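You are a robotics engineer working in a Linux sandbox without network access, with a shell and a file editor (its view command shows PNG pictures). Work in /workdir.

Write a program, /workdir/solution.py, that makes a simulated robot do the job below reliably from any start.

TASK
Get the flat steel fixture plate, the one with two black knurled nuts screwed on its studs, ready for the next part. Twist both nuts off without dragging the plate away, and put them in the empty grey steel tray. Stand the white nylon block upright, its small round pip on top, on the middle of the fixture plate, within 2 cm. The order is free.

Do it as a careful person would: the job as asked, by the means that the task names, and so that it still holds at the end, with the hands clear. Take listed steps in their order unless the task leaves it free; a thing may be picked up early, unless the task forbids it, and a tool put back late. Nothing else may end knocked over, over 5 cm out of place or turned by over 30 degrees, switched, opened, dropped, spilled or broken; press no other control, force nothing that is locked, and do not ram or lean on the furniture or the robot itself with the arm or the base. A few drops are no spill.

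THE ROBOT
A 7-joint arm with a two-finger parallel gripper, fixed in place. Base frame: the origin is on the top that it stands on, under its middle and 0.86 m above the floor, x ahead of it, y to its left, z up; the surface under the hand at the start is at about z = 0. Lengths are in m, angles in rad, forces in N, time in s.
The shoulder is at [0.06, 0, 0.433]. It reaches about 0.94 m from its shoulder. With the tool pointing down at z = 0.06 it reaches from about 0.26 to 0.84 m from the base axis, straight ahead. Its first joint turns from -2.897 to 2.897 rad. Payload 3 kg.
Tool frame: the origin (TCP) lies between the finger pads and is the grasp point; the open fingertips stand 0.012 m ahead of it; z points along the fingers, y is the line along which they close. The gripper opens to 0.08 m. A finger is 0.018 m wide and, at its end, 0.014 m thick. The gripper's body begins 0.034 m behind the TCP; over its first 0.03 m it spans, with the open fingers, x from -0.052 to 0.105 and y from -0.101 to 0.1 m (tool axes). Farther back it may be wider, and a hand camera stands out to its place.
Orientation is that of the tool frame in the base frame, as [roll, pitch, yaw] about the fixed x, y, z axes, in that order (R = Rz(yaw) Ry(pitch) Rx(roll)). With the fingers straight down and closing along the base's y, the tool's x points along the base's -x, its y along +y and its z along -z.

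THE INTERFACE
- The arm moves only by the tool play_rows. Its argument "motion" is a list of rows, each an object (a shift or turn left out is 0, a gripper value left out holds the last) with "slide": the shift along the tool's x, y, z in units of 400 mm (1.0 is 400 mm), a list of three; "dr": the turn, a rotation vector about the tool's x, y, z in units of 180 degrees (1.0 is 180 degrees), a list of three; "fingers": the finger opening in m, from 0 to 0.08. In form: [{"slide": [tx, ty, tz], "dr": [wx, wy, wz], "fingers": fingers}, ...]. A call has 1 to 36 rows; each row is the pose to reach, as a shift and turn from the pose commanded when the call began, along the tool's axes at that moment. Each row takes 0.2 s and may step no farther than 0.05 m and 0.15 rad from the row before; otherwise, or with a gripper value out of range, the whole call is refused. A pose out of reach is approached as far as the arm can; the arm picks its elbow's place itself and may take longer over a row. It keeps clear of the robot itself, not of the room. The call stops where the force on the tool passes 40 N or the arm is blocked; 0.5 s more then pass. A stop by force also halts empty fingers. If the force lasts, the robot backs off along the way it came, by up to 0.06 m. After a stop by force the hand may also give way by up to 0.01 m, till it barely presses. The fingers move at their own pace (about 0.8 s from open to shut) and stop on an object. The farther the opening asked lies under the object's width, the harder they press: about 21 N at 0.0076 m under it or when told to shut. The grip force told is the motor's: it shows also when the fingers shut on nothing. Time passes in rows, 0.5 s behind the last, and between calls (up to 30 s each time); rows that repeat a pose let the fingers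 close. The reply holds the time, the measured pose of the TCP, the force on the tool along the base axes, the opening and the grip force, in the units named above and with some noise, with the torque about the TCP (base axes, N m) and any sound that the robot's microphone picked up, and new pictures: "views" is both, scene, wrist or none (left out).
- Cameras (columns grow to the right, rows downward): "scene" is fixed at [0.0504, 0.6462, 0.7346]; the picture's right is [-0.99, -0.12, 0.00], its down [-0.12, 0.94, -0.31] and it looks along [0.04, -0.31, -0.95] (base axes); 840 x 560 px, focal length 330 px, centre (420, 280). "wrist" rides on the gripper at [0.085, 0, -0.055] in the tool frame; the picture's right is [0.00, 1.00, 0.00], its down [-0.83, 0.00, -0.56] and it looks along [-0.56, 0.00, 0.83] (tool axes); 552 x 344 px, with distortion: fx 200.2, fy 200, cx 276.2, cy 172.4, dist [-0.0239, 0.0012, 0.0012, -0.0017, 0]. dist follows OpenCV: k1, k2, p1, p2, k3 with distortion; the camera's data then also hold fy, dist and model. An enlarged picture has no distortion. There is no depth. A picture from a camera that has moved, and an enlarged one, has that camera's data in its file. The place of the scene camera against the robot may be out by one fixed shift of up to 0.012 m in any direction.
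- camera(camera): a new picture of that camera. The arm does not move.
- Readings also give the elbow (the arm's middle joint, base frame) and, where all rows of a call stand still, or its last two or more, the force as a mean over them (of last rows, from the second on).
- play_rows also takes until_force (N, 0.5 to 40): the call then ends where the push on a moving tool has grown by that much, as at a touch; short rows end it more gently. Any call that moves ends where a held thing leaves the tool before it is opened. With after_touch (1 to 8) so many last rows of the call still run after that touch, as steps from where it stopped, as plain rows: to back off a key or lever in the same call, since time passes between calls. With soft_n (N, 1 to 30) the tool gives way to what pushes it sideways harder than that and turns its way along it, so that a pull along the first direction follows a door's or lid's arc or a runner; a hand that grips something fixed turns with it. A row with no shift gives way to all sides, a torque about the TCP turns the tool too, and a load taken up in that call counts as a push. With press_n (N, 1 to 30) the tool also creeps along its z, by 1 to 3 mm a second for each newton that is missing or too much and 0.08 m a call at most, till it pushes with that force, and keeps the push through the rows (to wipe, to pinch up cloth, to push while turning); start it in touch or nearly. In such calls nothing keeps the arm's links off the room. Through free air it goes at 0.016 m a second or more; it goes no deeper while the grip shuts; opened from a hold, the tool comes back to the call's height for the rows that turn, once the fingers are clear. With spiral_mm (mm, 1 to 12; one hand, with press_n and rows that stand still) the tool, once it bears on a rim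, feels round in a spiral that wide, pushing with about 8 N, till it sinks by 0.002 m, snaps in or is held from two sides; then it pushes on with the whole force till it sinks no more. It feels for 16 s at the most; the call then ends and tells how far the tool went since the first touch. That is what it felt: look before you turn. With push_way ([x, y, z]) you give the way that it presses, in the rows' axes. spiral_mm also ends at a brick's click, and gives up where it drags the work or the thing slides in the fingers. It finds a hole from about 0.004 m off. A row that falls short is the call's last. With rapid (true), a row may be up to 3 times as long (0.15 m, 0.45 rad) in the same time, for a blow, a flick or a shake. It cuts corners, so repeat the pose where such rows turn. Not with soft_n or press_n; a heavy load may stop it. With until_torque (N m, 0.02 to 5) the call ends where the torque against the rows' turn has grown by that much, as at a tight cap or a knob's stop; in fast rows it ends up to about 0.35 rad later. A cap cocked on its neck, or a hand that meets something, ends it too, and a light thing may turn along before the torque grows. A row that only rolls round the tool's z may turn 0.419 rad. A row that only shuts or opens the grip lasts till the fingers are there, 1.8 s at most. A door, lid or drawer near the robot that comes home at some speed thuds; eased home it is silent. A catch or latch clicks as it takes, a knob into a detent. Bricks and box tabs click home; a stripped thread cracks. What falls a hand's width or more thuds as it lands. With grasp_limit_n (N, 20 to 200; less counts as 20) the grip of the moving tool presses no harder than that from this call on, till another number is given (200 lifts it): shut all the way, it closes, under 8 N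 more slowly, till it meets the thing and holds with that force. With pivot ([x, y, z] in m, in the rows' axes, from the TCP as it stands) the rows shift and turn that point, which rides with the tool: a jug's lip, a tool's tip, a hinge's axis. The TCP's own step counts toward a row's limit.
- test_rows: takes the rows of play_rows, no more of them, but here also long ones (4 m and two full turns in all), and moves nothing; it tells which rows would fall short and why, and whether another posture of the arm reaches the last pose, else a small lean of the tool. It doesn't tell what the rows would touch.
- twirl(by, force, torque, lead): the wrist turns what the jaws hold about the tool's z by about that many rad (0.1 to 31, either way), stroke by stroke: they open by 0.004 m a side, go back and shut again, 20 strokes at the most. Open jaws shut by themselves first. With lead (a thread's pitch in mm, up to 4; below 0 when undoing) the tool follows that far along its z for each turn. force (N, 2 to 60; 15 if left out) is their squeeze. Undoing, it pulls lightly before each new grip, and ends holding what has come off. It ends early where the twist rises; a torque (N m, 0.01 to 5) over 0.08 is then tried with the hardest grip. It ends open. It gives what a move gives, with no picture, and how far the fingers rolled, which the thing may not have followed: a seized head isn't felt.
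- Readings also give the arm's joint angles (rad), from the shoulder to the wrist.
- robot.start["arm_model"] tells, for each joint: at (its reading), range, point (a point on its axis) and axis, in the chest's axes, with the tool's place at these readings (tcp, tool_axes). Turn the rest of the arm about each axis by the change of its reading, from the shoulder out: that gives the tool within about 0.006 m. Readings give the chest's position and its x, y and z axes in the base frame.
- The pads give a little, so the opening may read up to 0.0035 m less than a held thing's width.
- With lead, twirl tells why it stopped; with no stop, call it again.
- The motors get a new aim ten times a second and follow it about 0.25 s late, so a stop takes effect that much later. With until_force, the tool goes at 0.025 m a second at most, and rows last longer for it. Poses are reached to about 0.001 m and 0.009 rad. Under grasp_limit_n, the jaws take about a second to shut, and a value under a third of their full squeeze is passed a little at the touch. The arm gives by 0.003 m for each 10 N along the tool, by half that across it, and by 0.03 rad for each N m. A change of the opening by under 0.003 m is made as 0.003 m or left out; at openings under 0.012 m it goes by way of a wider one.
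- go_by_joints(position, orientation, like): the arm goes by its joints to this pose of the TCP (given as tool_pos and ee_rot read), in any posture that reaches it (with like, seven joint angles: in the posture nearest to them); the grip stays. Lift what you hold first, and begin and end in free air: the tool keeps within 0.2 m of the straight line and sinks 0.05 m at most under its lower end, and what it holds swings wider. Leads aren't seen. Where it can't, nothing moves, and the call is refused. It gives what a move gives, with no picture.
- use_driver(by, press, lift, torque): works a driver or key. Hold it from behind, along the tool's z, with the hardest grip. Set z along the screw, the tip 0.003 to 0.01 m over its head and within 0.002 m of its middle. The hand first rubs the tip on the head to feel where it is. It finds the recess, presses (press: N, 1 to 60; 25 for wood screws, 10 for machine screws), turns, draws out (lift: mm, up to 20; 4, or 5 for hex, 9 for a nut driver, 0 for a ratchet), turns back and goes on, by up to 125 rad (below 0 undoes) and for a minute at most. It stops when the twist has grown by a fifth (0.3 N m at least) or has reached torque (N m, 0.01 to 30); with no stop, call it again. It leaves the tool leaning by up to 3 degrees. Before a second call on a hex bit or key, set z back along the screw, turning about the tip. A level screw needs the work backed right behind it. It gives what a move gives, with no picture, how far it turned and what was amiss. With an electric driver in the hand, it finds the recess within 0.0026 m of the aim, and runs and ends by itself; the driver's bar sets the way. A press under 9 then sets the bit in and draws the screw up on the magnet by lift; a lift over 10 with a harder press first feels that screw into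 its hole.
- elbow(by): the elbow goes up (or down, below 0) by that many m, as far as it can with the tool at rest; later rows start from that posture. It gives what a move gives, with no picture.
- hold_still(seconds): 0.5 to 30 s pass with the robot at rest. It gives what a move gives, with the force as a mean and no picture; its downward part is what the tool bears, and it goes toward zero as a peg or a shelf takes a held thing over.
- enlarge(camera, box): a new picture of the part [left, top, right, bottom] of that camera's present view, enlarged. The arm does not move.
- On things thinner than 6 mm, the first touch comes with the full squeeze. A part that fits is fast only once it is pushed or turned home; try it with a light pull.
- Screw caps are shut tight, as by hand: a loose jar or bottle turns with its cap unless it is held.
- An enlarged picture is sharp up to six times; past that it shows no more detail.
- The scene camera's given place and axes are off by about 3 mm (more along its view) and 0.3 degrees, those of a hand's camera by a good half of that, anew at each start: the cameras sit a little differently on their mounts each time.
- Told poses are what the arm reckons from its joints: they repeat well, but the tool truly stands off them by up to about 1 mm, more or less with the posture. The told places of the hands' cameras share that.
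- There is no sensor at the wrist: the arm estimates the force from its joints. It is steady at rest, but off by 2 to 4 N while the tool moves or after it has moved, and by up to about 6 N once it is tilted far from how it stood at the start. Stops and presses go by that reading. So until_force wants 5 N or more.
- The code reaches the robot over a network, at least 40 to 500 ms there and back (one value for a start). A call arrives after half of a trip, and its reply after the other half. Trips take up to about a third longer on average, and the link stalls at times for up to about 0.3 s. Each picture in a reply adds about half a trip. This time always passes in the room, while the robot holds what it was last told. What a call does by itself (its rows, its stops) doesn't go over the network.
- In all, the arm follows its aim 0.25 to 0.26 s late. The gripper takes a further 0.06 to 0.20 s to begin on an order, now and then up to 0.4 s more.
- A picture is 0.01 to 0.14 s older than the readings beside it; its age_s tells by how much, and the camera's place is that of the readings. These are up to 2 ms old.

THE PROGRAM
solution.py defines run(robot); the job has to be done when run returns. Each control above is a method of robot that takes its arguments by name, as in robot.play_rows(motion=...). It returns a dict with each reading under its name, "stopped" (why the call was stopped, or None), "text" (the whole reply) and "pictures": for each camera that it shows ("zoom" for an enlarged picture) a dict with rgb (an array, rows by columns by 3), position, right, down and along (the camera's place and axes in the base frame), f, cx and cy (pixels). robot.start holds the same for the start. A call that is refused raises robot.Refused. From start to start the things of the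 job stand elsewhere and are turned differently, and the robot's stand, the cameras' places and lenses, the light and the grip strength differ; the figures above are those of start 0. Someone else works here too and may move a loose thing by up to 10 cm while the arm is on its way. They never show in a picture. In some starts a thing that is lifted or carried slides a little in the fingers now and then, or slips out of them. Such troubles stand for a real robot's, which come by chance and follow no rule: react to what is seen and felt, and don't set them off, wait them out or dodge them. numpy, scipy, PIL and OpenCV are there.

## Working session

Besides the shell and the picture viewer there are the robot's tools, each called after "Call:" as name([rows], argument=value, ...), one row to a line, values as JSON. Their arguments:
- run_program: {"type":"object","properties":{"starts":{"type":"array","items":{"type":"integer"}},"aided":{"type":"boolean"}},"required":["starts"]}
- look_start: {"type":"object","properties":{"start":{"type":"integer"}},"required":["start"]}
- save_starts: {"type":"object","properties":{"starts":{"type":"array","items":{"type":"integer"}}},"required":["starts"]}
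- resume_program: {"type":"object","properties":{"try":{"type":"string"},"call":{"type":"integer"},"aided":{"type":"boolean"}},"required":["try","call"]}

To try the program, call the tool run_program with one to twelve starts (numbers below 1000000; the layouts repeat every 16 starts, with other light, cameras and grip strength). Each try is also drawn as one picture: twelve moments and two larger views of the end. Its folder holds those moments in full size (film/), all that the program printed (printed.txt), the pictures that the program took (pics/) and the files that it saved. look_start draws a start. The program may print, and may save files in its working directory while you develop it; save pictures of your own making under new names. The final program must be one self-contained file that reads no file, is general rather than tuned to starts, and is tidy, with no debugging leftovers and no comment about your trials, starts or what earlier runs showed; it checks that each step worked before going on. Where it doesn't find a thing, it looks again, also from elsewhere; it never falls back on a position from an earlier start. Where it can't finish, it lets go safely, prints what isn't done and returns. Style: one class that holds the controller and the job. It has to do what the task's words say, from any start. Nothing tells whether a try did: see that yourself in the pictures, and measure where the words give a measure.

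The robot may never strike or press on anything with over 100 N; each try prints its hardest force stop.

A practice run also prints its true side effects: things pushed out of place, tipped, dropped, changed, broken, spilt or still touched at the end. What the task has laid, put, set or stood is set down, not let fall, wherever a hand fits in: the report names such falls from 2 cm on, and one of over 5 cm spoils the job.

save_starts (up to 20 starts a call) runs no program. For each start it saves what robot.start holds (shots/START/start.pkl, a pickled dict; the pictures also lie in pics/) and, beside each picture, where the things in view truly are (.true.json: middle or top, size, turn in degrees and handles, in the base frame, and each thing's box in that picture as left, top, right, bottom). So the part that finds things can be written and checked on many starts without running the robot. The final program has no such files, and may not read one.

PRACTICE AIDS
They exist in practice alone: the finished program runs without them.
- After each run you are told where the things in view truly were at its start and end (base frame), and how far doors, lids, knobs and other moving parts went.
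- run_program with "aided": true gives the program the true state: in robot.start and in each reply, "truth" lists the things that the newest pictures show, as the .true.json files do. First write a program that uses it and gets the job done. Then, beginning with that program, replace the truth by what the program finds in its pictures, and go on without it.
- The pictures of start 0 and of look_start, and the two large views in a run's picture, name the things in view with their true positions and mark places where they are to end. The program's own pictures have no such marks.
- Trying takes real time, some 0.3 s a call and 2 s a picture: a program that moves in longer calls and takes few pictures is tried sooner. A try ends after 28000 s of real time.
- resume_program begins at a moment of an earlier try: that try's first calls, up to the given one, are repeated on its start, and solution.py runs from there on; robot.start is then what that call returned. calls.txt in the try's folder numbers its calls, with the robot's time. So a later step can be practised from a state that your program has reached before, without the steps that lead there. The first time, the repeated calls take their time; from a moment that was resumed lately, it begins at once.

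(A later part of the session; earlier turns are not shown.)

View /workdir/view/scene0.png

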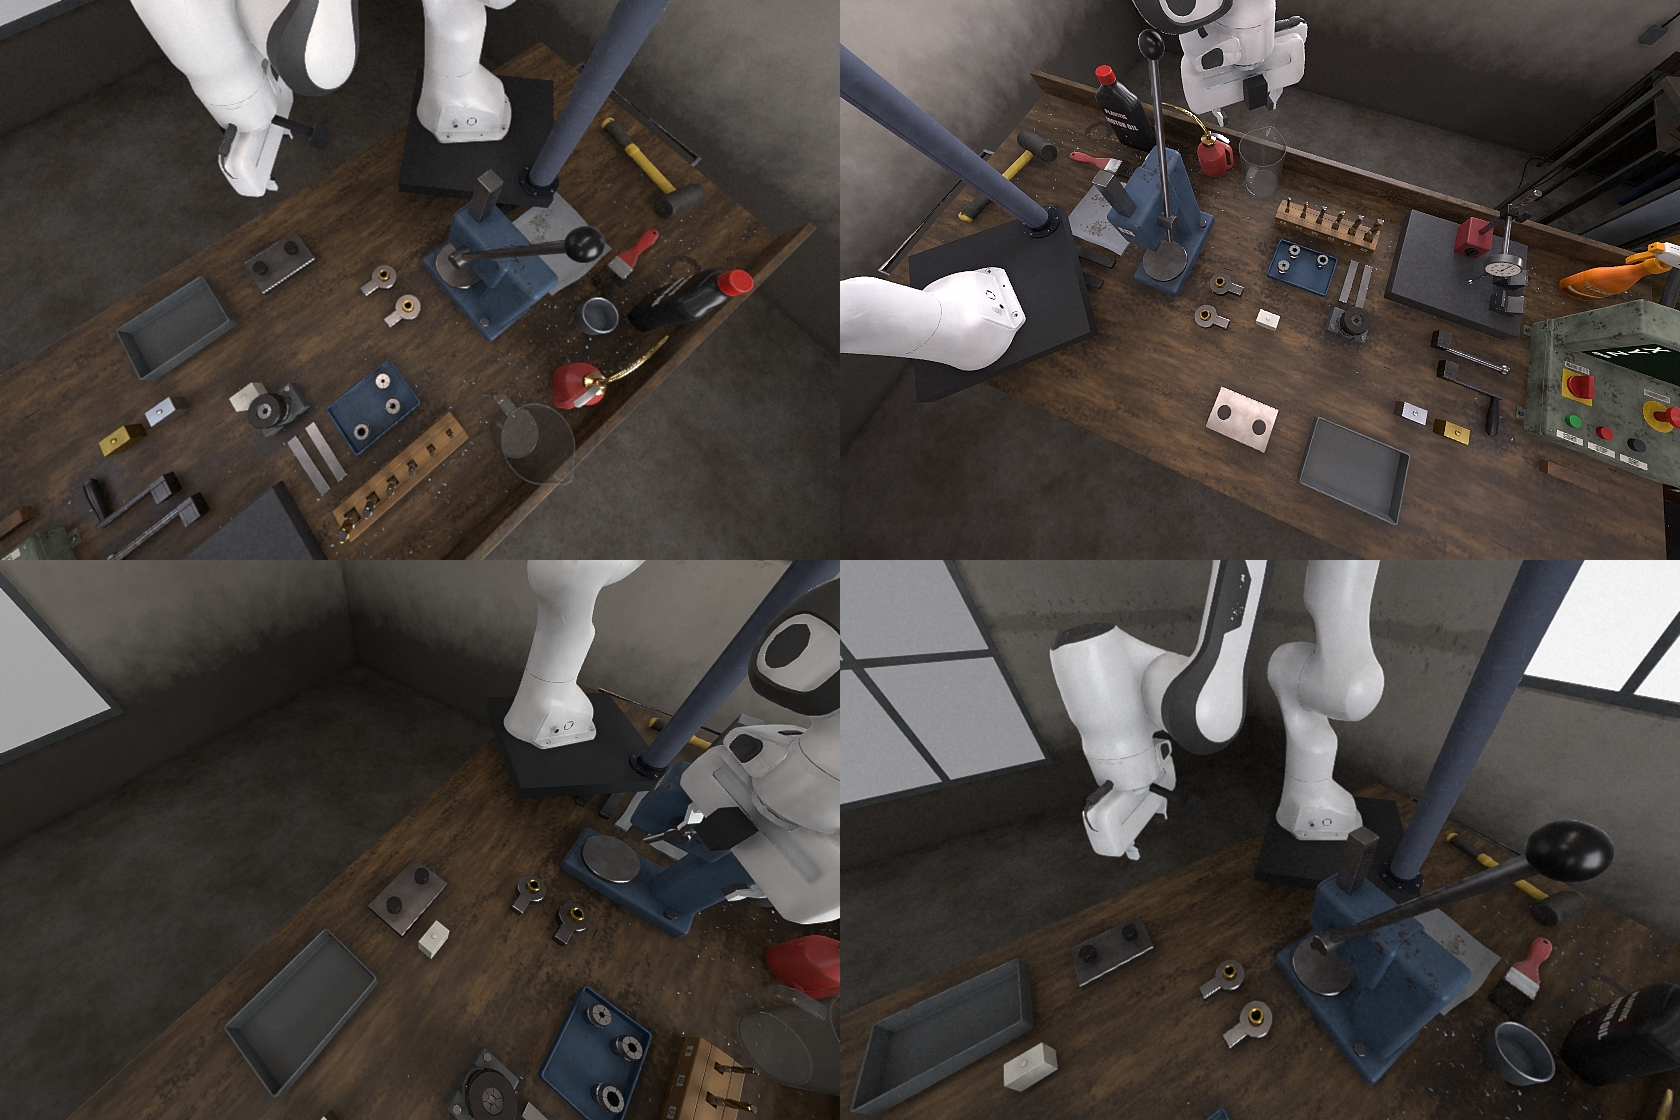

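View /workdir/view/scene1.png

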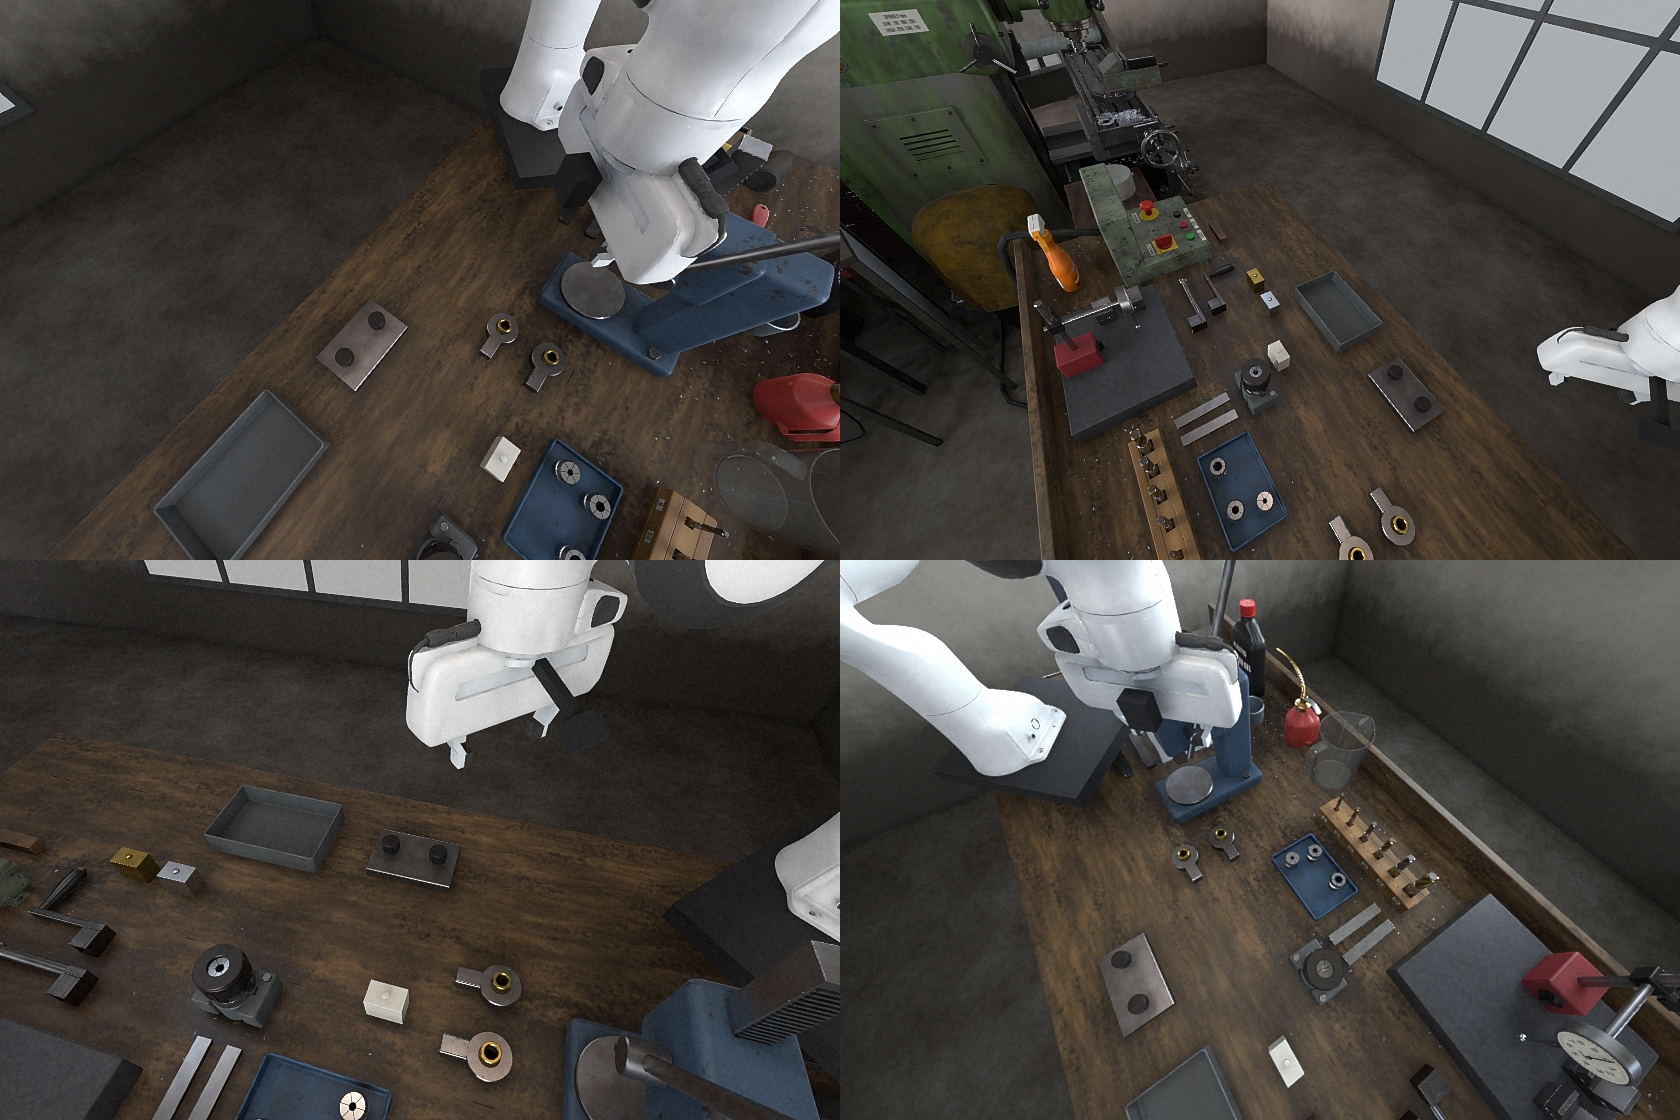

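View /workdir/view/scene2.png

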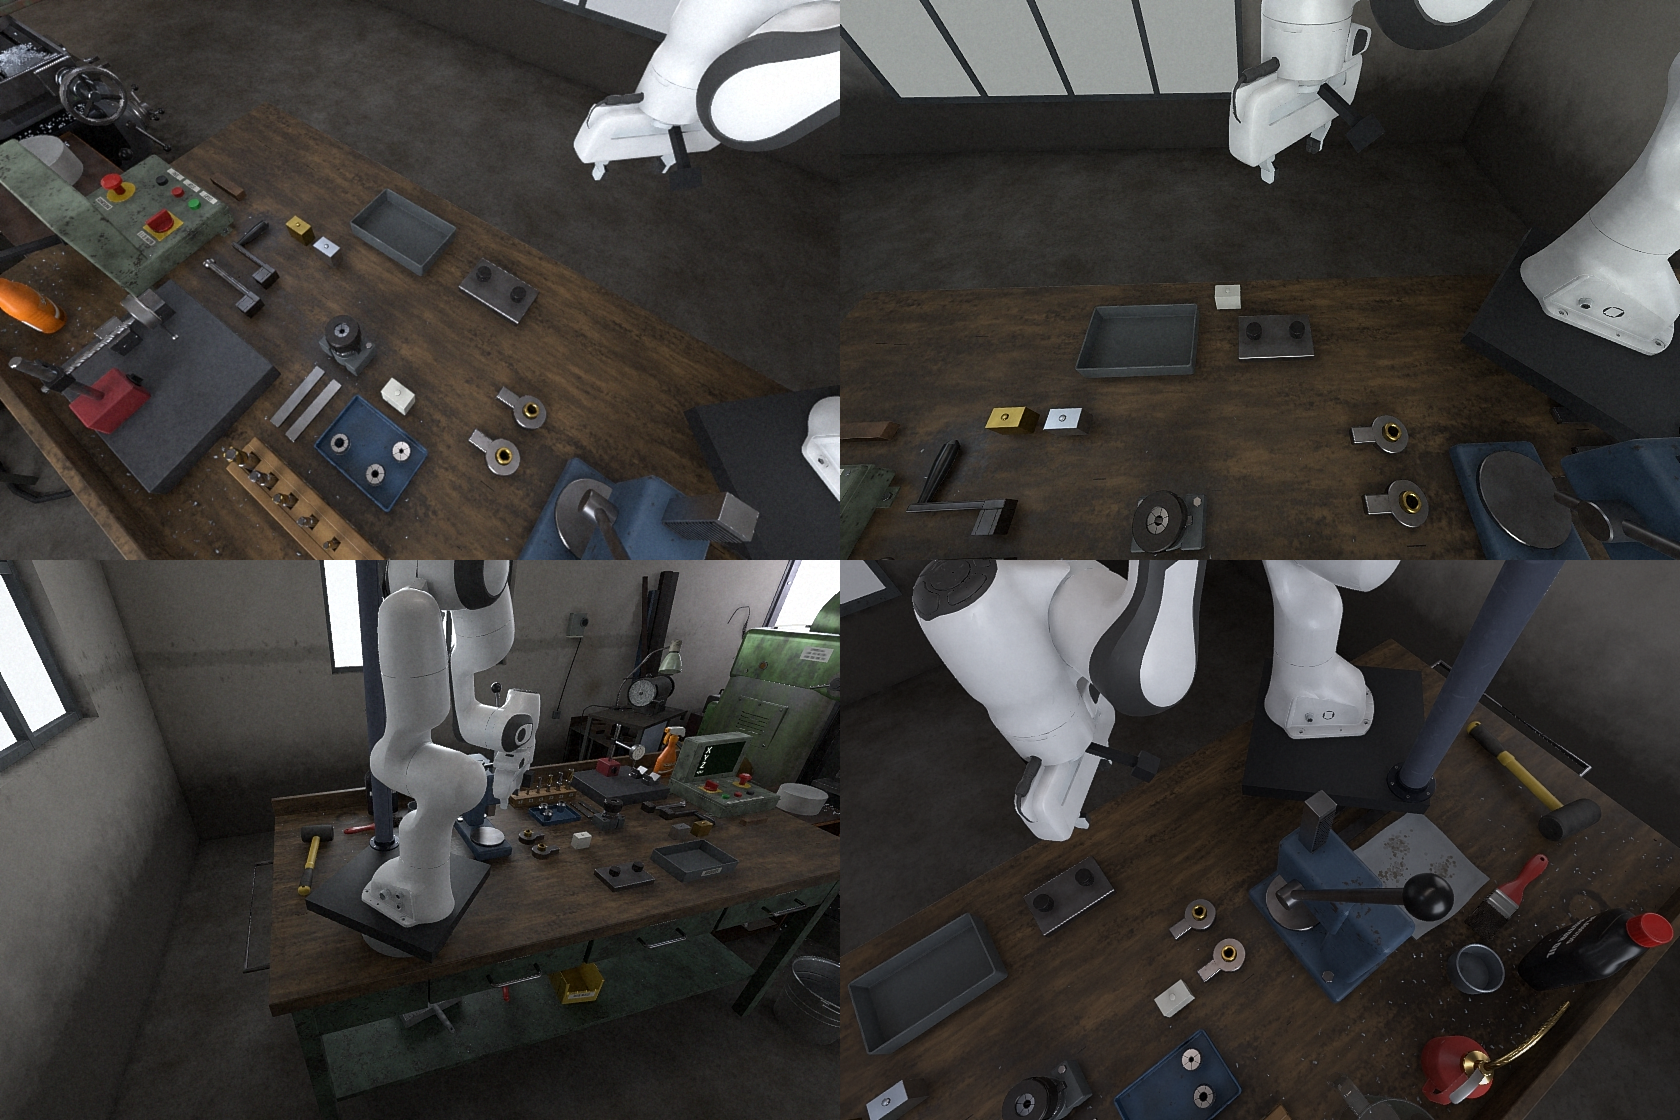

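View /workdir/view/scene3.png

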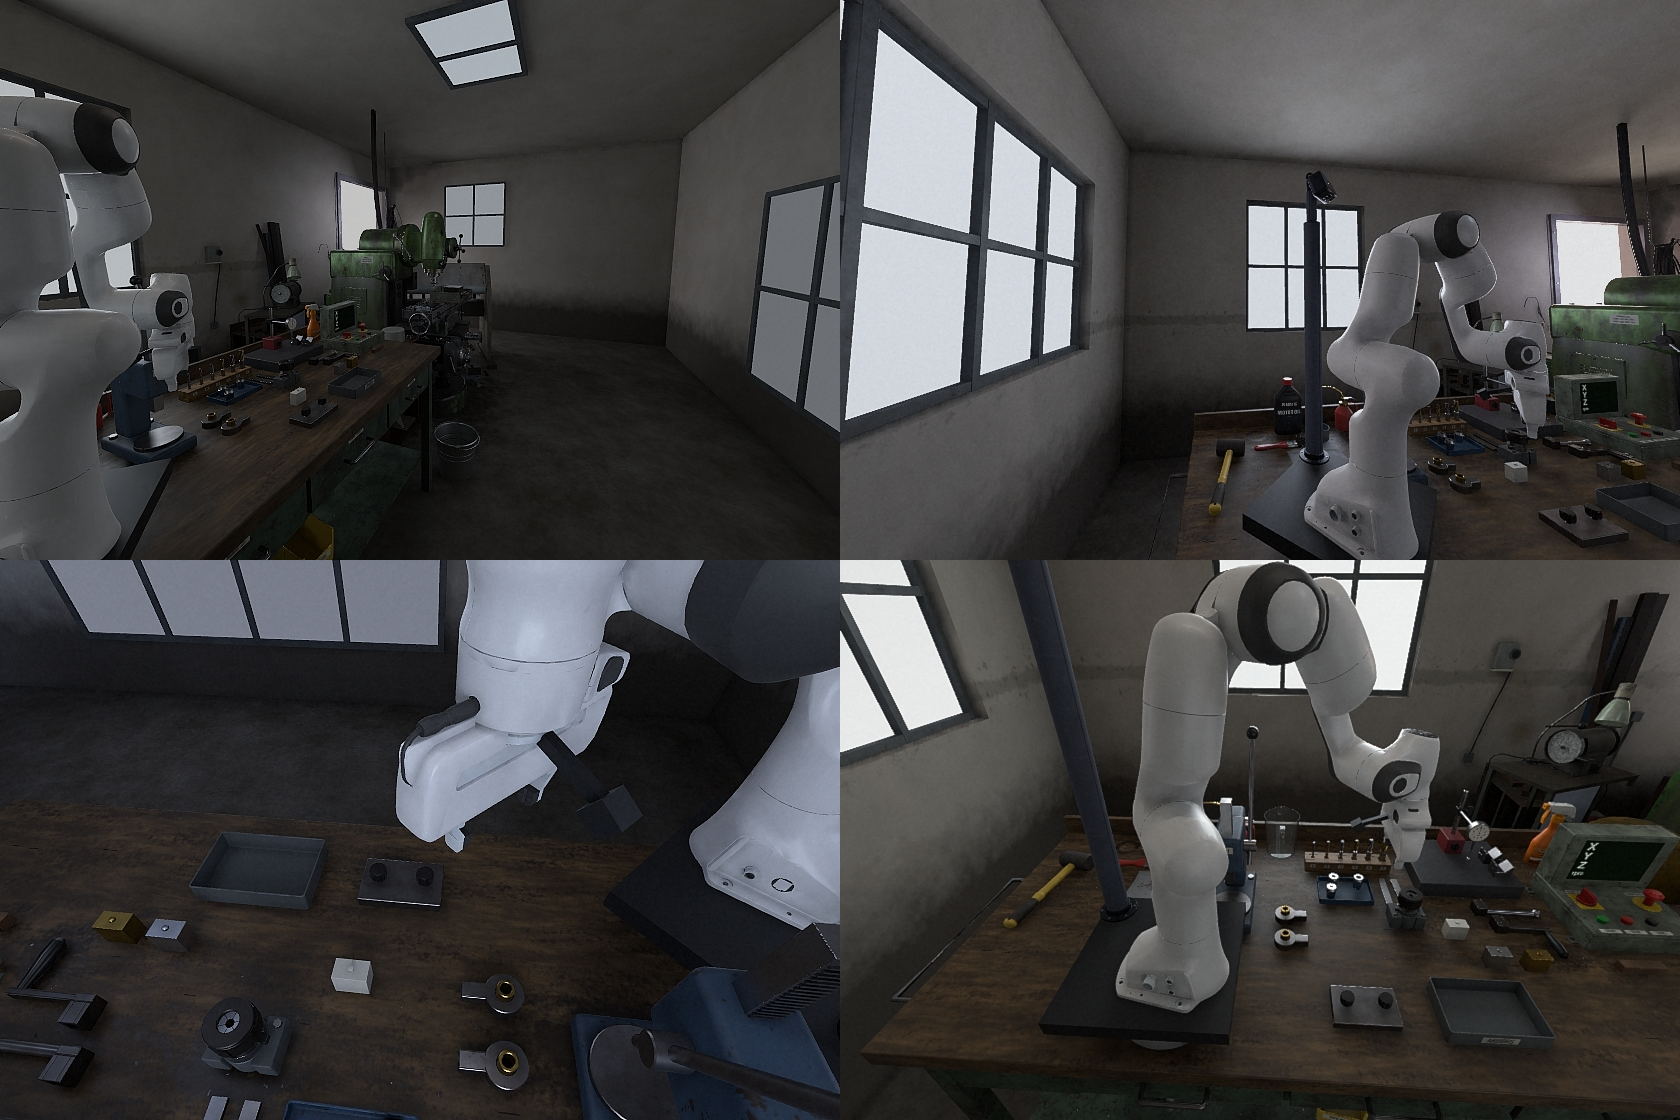

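View /workdir/view/wrist.png

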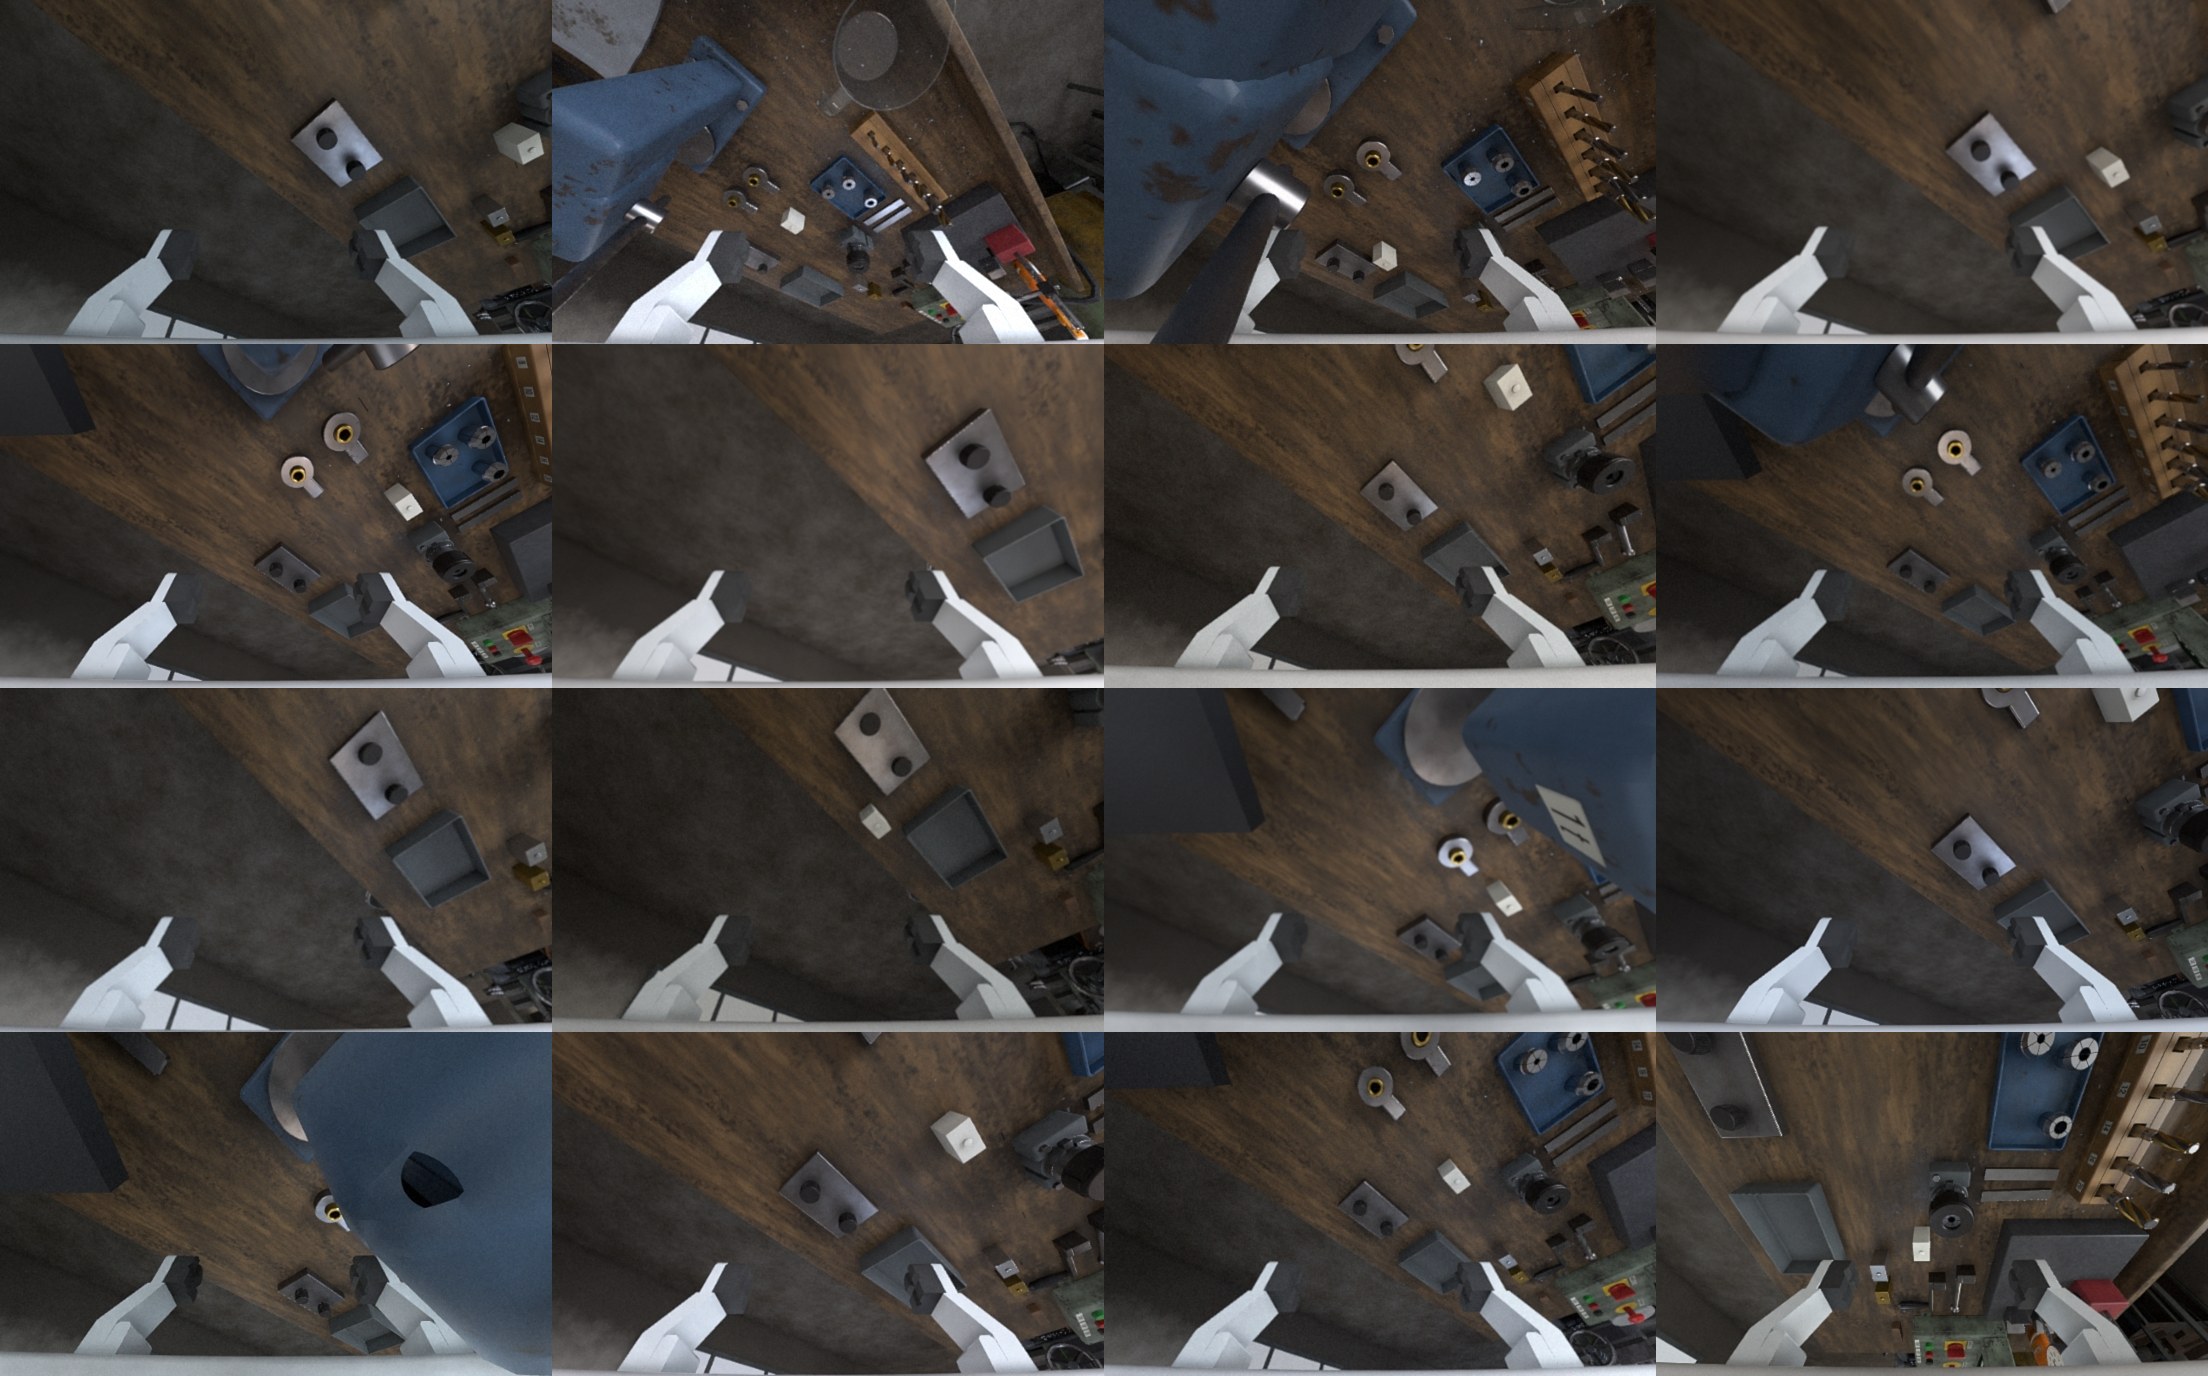

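Call:
save_starts(starts=[16,17,18,19,20,21,22,23,24,25,26,27,28,29,30,31,34,44,1002,50012])

```text
shots/16: start.pkl, pics/000_scene.true.json, pics/000_wrist.true.json
shots/17: start.pkl, pics/000_scene.true.json, pics/000_wrist.true.json
shots/18: start.pkl, pics/000_scene.true.json, pics/000_wrist.true.json
shots/19: start.pkl, pics/000_scene.true.json, pics/000_wrist.true.json
shots/20: start.pkl, pics/000_scene.true.json, pics/000_wrist.true.json
shots/21: start.pkl, pics/000_scene.true.json, pics/000_wrist.true.json
shots/22: start.pkl, pics/000_scene.true.json, pics/000_wrist.true.json
shots/23: start.pkl, pics/000_scene.true.json, pics/000_wrist.true.json
shots/24: start.pkl, pics/000_scene.true.json, pics/000_wrist.true.json
shots/25: start.pkl, pics/000_scene.true.json, pics/000_wrist.true.json
shots/26: start.pkl, pics/000_scene.true.json, pics/000_wrist.true.json
shots/27: start.pkl, pics/000_scene.true.json, pics/000_wrist.true.json
shots/28: start.pkl, pics/000_scene.true.json, pics/000_wrist.true.json
shots/29: start.pkl, pics/000_scene.true.json, pics/000_wrist.true.json
shots/30: start.pkl, pics/000_scene.true.json, pics/000_wrist.true.json
shots/31: start.pkl, pics/000_scene.true.json, pics/000_wrist.true.json
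shots/34: start.pkl, pics/000_scene.true.json, pics/000_wrist.true.json
shots/44: start.pkl, pics/000_scene.true.json, pics/000_wrist.true.json
shots/1002: start.pkl, pics/000_scene.true.json, pics/000_wrist.true.json
shots/50012: start.pkl, pics/000_scene.true.json, pics/000_wrist.true.json
```

```bash
cd /workdir; python3 -c "
import pickle,json,numpy as np,os
for s in sorted(map(int,os.listdir('shots')),key=lambda s:(s%16,s)):
    d=pickle.load(open(f'shots/{s}/start.pkl','rb'));P=d['pictures']
    T={}
    for c in ('scene','wrist'):
        t=json.load(open(f'shots/{s}/pics/000_{c}.true.json'))
        for th in t['things']:
            if 'centre' in th: T[th['name']]=th
    print(s%16,s,d['tool_pos'],'cam',np.round(P['scene']['position'],2),np.round(P['scene']['along'],2),P['scene']['f'],T['fixture plate']['centre'][:2],T['nylon blank']['centre'][:2],T['nylon blank']['yaw'])
"
python3 - <<'E'
import pickle,numpy as np
from PIL import Image
ims=[pickle.load(open(f'/workdir/shots/{s}/start.pkl','rb'))['pictures']['scene']['rgb'] for s in (18,34,1002,28,44,50012)]
Image.fromarray(np.vstack([np.hstack(ims[i:i+2]) for i in (0,2,4)])).save('/workdir/view/a.png')
E
```

```text
0 0 [0.3331, 0.2986, 0.2595] cam [0.05 0.65 0.73] [ 0.04 -0.31 -0.95] 330.2 [0.403, 0.403] [0.387, 0.699] 45.0
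0 16 [0.3426, 0.3007, 0.3113] cam [0.06 0.5  0.74] [ 0.71  0.13 -0.7 ] 431.6 [0.403, 0.403] [0.387, 0.699] 45.0
1 1 [-0.0489, 0.6701, 0.3311] cam [0.4  0.5  0.73] [-0.31  0.14 -0.94] 297.3 [0.438, 0.438] [0.263, 0.58] 45.0
1 17 [0.4607, 0.2761, 0.2412] cam [0.05 0.64 0.74] [ 0.09 -0.48 -0.88] 395.9 [0.438, 0.438] [0.263, 0.58] 45.0
2 2 [0.0175, 0.4851, 0.2504] cam [0.4  0.64 0.58] [-0.05 -0.56 -0.83] 301.9 [0.403, 0.403] [0.364, 0.496] 45.0
2 18 [0.0259, 0.6714, 0.2906] cam [ 0.4  -0.64  0.74] [ 0.22  0.73 -0.65] 341.8 [0.403, 0.403] [0.364, 0.496] 45.0
2 34 [0.1311, 0.5003, 0.2858] cam [ 0.22 -0.64  0.74] [ 0.18  0.87 -0.46] 407.0 [0.403, 0.403] [0.363, 0.496] 45.0
3 3 [0.3155, 0.3002, 0.2538] cam [0.05 0.64 0.58] [ 0.14 -0.74 -0.66] 294.1 [0.403, 0.403] [0.414, 0.604] 45.0
3 19 [0.4564, 0.1651, 0.2493] cam [0.23 0.64 0.74] [ 0.53 -0.45 -0.72] 322.5 [0.403, 0.403] [0.414, 0.604] 45.0
4 4 [0.1863, 0.4461, 0.2838] cam [0.4  0.64 0.58] [-0.06 -0.44 -0.9 ] 325.0 [0.474, 0.474] [0.281, 0.678] 45.0
4 20 [0.3241, 0.3651, 0.2381] cam [0.06 0.5  0.58] [ 0.67 -0.05 -0.74] 349.0 [0.474, 0.474] [0.281, 0.678] 45.0
5 5 [0.417, 0.225, 0.2314] cam [0.06 0.65 0.74] [ 0.63  0.19 -0.75] 340.9 [0.438, 0.438] [0.441, 0.722] 45.0
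5 21 [0.4811, 0.0606, 0.3192] cam [0.06 0.5  0.58] [ 0.76 -0.11 -0.65] 435.9 [0.438, 0.438] [0.441, 0.722] 45.0
6 6 [0.3242, 0.3986, 0.3132] cam [0.06 0.65 0.58] [ 0.56 -0.33 -0.76] 430.0 [0.438, 0.438] [0.245, 0.587] 45.0
6 22 [0.4622, 0.1482, 0.3077] cam [0.22 0.65 0.73] [ 0.   -0.28 -0.96] 281.5 [0.438, 0.438] [0.245, 0.587] 45.0
7 7 [0.1211, 0.4703, 0.3009] cam [0.39 0.65 0.58] [-0.45 -0.1  -0.89] 281.5 [0.438, 0.438] [0.49, 0.718] 45.0
7 23 [0.0372, 0.5584, 0.2898] cam [0.4  0.64 0.74] [ 0.16 -0.44 -0.88] 288.0 [0.438, 0.438] [0.49, 0.718] 45.0
8 8 [0.4622, 0.2771, 0.3029] cam [0.06 0.65 0.74] [ 0.51 -0.07 -0.85] 404.3 [0.438, 0.438] [0.248, 0.667] 45.0
8 24 [-0.0426, 0.6705, 0.3245] cam [0.4  0.51 0.74] [-0.11  0.48 -0.87] 281.5 [0.438, 0.438] [0.248, 0.667] 45.0
9 9 [0.4629, 0.315, 0.3291] cam [0.22 0.64 0.58] [ 0.42 -0.45 -0.79] 324.3 [0.403, 0.403] [0.531, 0.404] 45.0
9 25 [0.5527, 0.0873, 0.228] cam [0.23 0.64 0.58] [ 0.57 -0.53 -0.62] 378.9 [0.403, 0.403] [0.531, 0.404] 45.0
10 10 [0.1368, 0.3569, 0.2413] cam [ 0.4  -0.64  0.74] [-0.41  0.74 -0.54] 399.3 [0.474, 0.474] [0.328, 0.597] 45.0
10 26 [0.0809, 0.5286, 0.3311] cam [ 0.4  -0.64  0.74] [ 0.38  0.77 -0.51] 427.5 [0.474, 0.474] [0.328, 0.597] 45.0
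10 1002 [0.2336, 0.4638, 0.2748] cam [ 0.4  -0.64  0.74] [ 0.02  0.83 -0.56] 368.6 [0.474, 0.474] [0.328, 0.597] 45.0
11 11 [0.3239, 0.361, 0.2669] cam [0.05 0.64 0.74] [ 0.06 -0.45 -0.89] 408.9 [0.438, 0.438] [0.203, 0.59] 45.0
11 27 [0.4215, 0.1302, 0.331] cam [0.06 0.64 0.58] [ 0.54 -0.48 -0.7 ] 341.9 [0.438, 0.438] [0.203, 0.59] 45.0
12 12 [0.1255, 0.3909, 0.2236] cam [ 0.4  -0.64  0.58] [ 0.38  0.92 -0.11] 326.3 [0.474, 0.474] [0.426, 0.6] 45.0
12 28 [0.1195, 0.3928, 0.2751] cam [ 0.4  -0.49  0.58] [-0.41  0.8  -0.43] 328.3 [0.474, 0.474] [0.426, 0.6] 45.0
12 44 [0.0542, 0.5356, 0.3311] cam [ 0.39 -0.49  0.74] [-0.48  0.79 -0.4 ] 408.1 [0.474, 0.474] [0.427, 0.6] 45.0
12 50012 [0.485, 0.0109, 0.2741] cam [ 0.22 -0.64  0.74] [ 0.16  0.7  -0.69] 340.5 [0.474, 0.474] [0.427, 0.6] 45.0
13 13 [0.3503, 0.4359, 0.2306] cam [ 0.21 -0.64  0.59] [-0.59  0.81  0.06] 281.5 [0.438, 0.438] [0.335, 0.603] 45.0
13 29 [0.3764, 0.3737, 0.306] cam [0.06 0.5  0.74] [ 0.45  0.29 -0.84] 338.7 [0.438, 0.438] [0.335, 0.603] 45.0
14 14 [0.2193, 0.4177, 0.326] cam [0.06 0.64 0.58] [ 0.53 -0.42 -0.74] 401.0 [0.403, 0.403] [0.309, 0.562] 45.0
14 30 [0.497, 0.0578, 0.316] cam [ 0.22 -0.49  0.58] [-0.25  0.76 -0.6 ] 348.8 [0.403, 0.403] [0.309, 0.562] 45.0
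15 15 [0.4982, 0.255, 0.2465] cam [ 0.22 -0.49  0.74] [-0.04  0.85 -0.53] 372.3 [0.42, 0.0] [0.696, 0.234] 0.0
15 31 [0.4103, 0.2424, 0.2212] cam [ 0.4  -0.64  0.74] [ 0.39  0.52 -0.76] 436.4 [0.42, 0.0] [0.696, 0.234] 0.0
```

View /workdir/view/a.png

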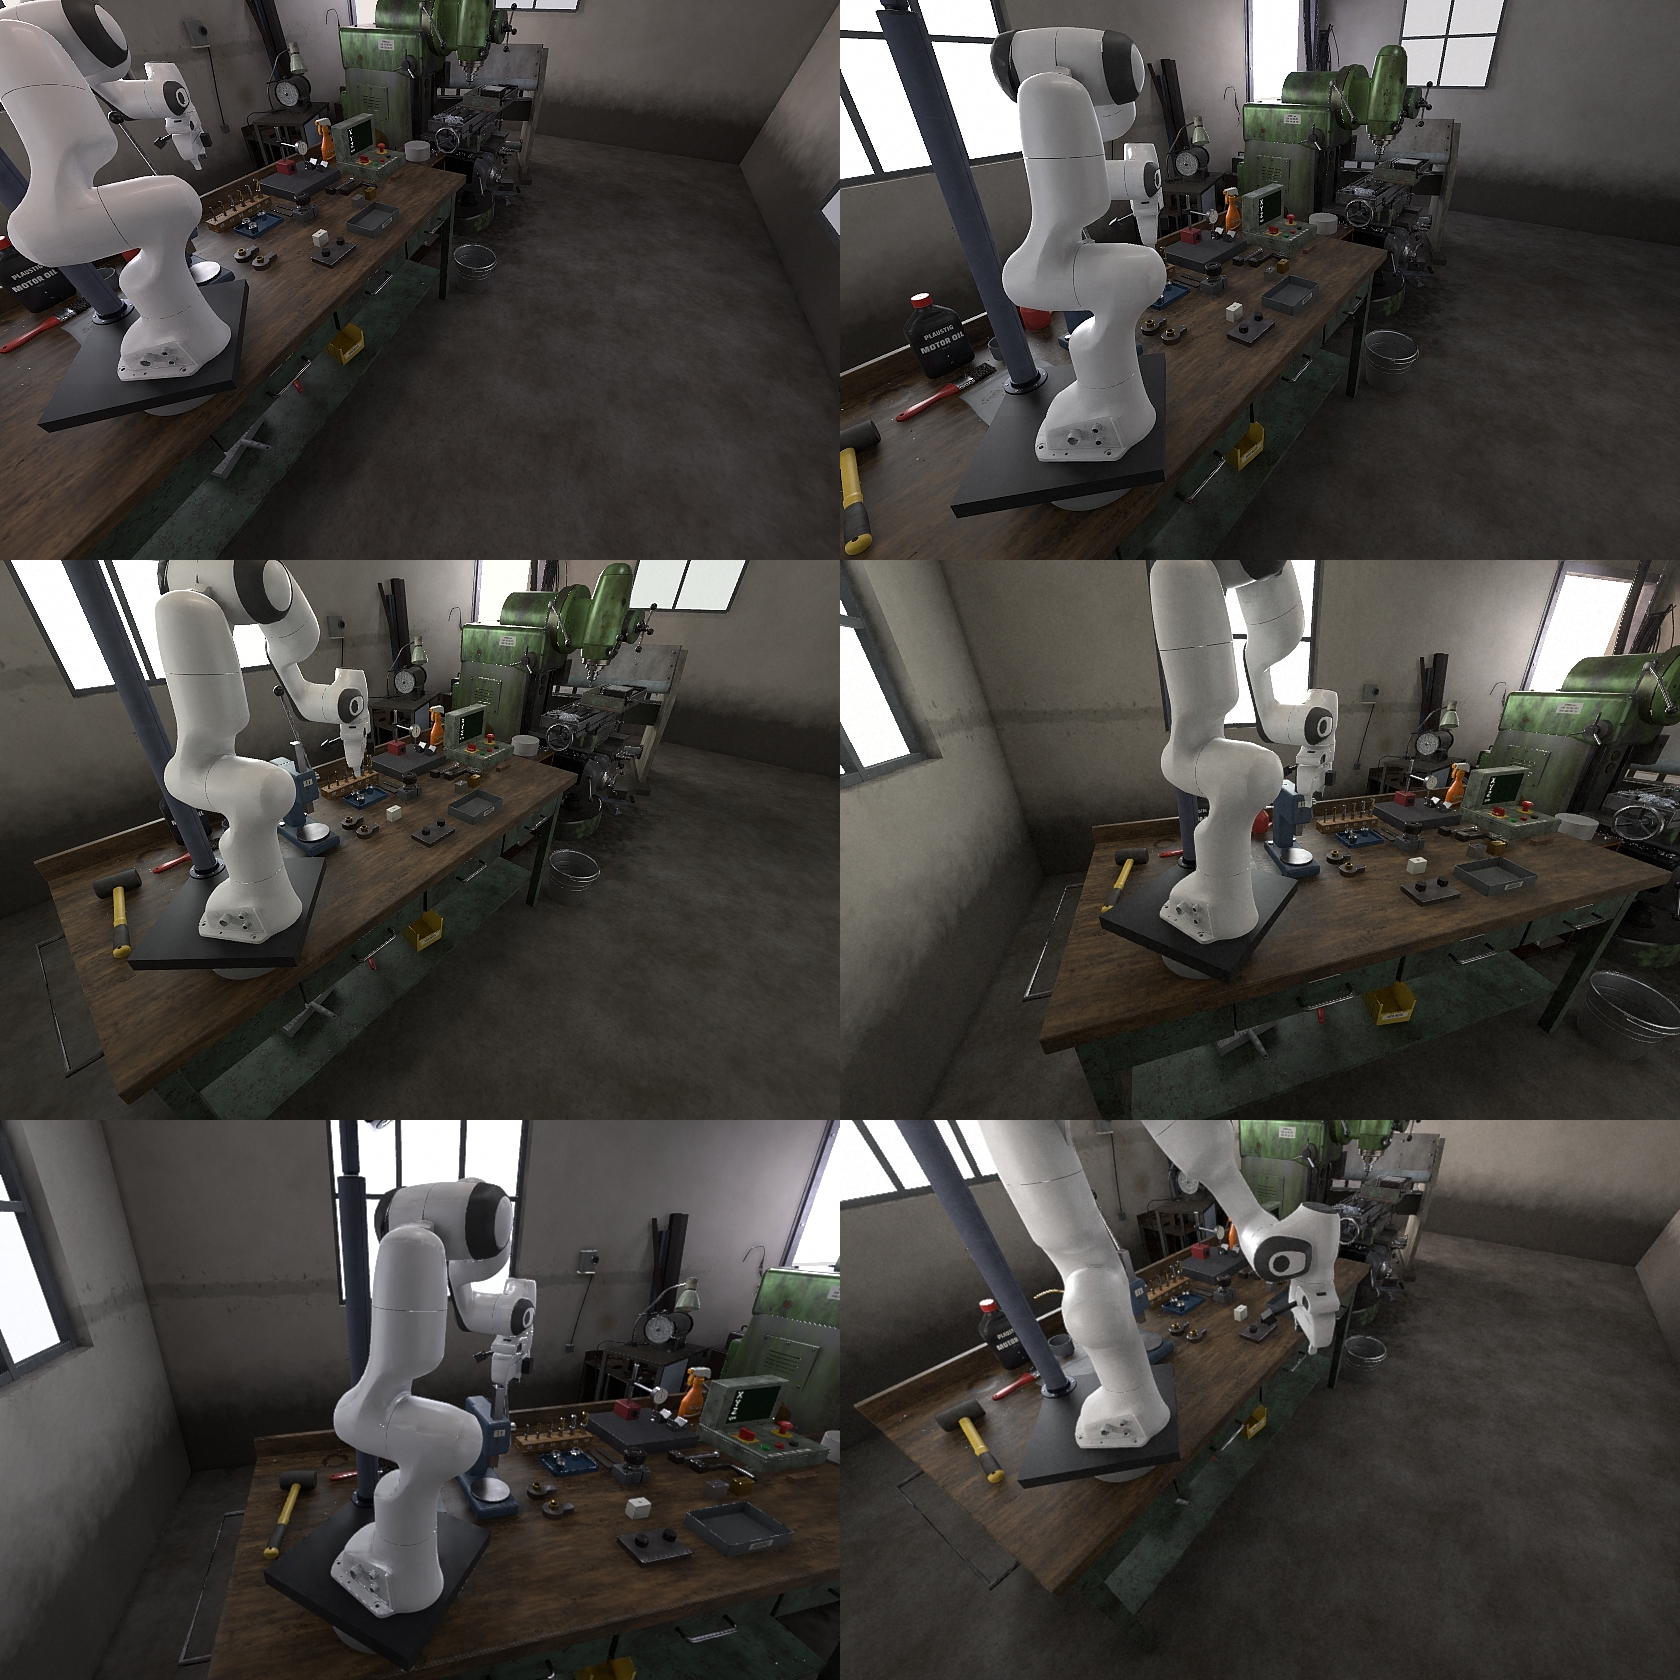

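```bash
mkdir -p /workdir/dev; cd /workdir; cat > dev/base.py <<'E'
import math, pickle, time
import numpy as np
import cv2
from scipy.spatial.transform import Rotation as Rot

def down(yaw, lean=0.0, toward=None):
    R = Rot.from_rotvec([0, 0, yaw]).as_matrix() @ np.diag([-1.0, 1.0, -1.0])
    if lean:
        t = yaw if toward is None else toward
        R = Rot.from_rotvec(lean * np.array([math.sin(t), -math.cos(t), 0])).as_matrix() @ R
    return R

class Dev:
    def __init__(self, robot):
        self.robot = robot
        self.truth = {}
        self.n = 0
        self.take(robot.start)
    def take(self, r):
        if 'tool_pos' in r:
            self.r = r
            self.p = np.array(r['tool_pos'], float)
            self.R = Rot.from_euler('xyz', r['ee_rot']).as_matrix()
        tr = r.get('truth')
        if tr:
            things = tr['things'] if isinstance(tr, dict) and 'things' in tr else tr
            self.last_truth = things
        return r
    def show(self, tag):
        r = self.r
        print(tag, 't', r['clock'], 'p', r['tool_pos'], 'rot', r['ee_rot'], 'F', r['wrist_force'], 'T', r['torque'], 'w', r['grip_width'], 'ff', r['finger_force'], 'q', r['joint angles'], 'stopped', r['stopped'])
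    def rows(self, p, R, step=0.04, turn=0.12, fingers=None):
        d = self.R.T @ (np.asarray(p) - self.p)
        w = Rot.from_matrix(self.R.T @ R).as_rotvec()
        n = max(1, math.ceil(np.linalg.norm(d) / step), math.ceil(np.linalg.norm(w) / turn))
        out = []
        for i in range(1, n + 1):
            row = {'slide': list(d * i / n / 0.4), 'dr': list(w * i / n / math.pi)}
            if fingers is not None: row['fingers'] = fingers
            out.append(row)
        return out
    def move(self, p, R=None, step=0.04, turn=0.12, fingers=None, **kw):
        R = self.R if R is None else R
        while True:
            rows = self.rows(p, R, step, turn, fingers)
            r = self.take(self.robot.play_rows(motion=rows[:36], **kw))
            if len(rows) <= 36 or r['stopped']: return r
    def grip(self, w, n=1, **kw):
        return self.take(self.robot.play_rows(motion=[{'fingers': w}] * n, **kw))
    def snap(self, tag, cam='wrist', box=None):
        r = self.robot.camera(camera=cam) if box is None else self.robot.enlarge(camera=cam, box=[int(b) for b in box])
        self.take(r)
        pickle.dump({'r': r, 'p': self.p, 'R': self.R}, open(f'{tag}.pkl', 'wb'))
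        return list(r['pictures'].values())[0]
E
cat > dev/e1.py <<'E'
def run(robot):
    d = Dev(robot)
    print(robot.start.get('truth'))
    yaw = math.pi/4
    u = np.array([math.cos(yaw), math.sin(yaw), 0]); v = np.array([-u[1], u[0], 0]); z=np.array([0,0,1.])
    plate = np.array([0.403,0.403,0])
    d.move(plate + 0.04*u + 0.25*z, down(yaw)); d.show('over')
    p = d.snap('a'); print(p.keys())
    p = d.snap('a_z', box=[138,0,414,172]); print({k:(x if k!='rgb' else x.shape) for k,x in p.items()})
    print(d.r['text'])
    d.move(plate - 0.14*u + 0.05*z + 0.0*v, down(yaw)); d.show('low')
    d.snap('b'); d.snap('b_z', box=[176,120,376,300])
    d.move(plate - 0.14*u + 0.12*z, down(yaw))
    nut = plate - 0.04*u
    d.move(nut + 0.10*z, down(yaw)); d.show('abovenut')
    d.snap('c'); d.snap('c_z', box=[176,60,376,260])
    d.move(nut + 0.040*z, down(yaw), fingers=0.05, until_force=8); d.show('atnut')
    d.snap('d')
    for i in range(4):
        r = d.take(robot.twirl(by=-6.28, force=15, lead=-1.5)); print(r['text']); print({k:x for k,x in r.items() if k not in ('text','pictures','truth')})
        d.snap(f'e{i}')
        print([t for t in d.last_truth if 'nut' in t['name'] or 'plate' in t['name']])
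        if d.r['finger_force']>5: break
E
cat dev/base.py dev/e1.py > solution.py
```

```text
(no output)
```

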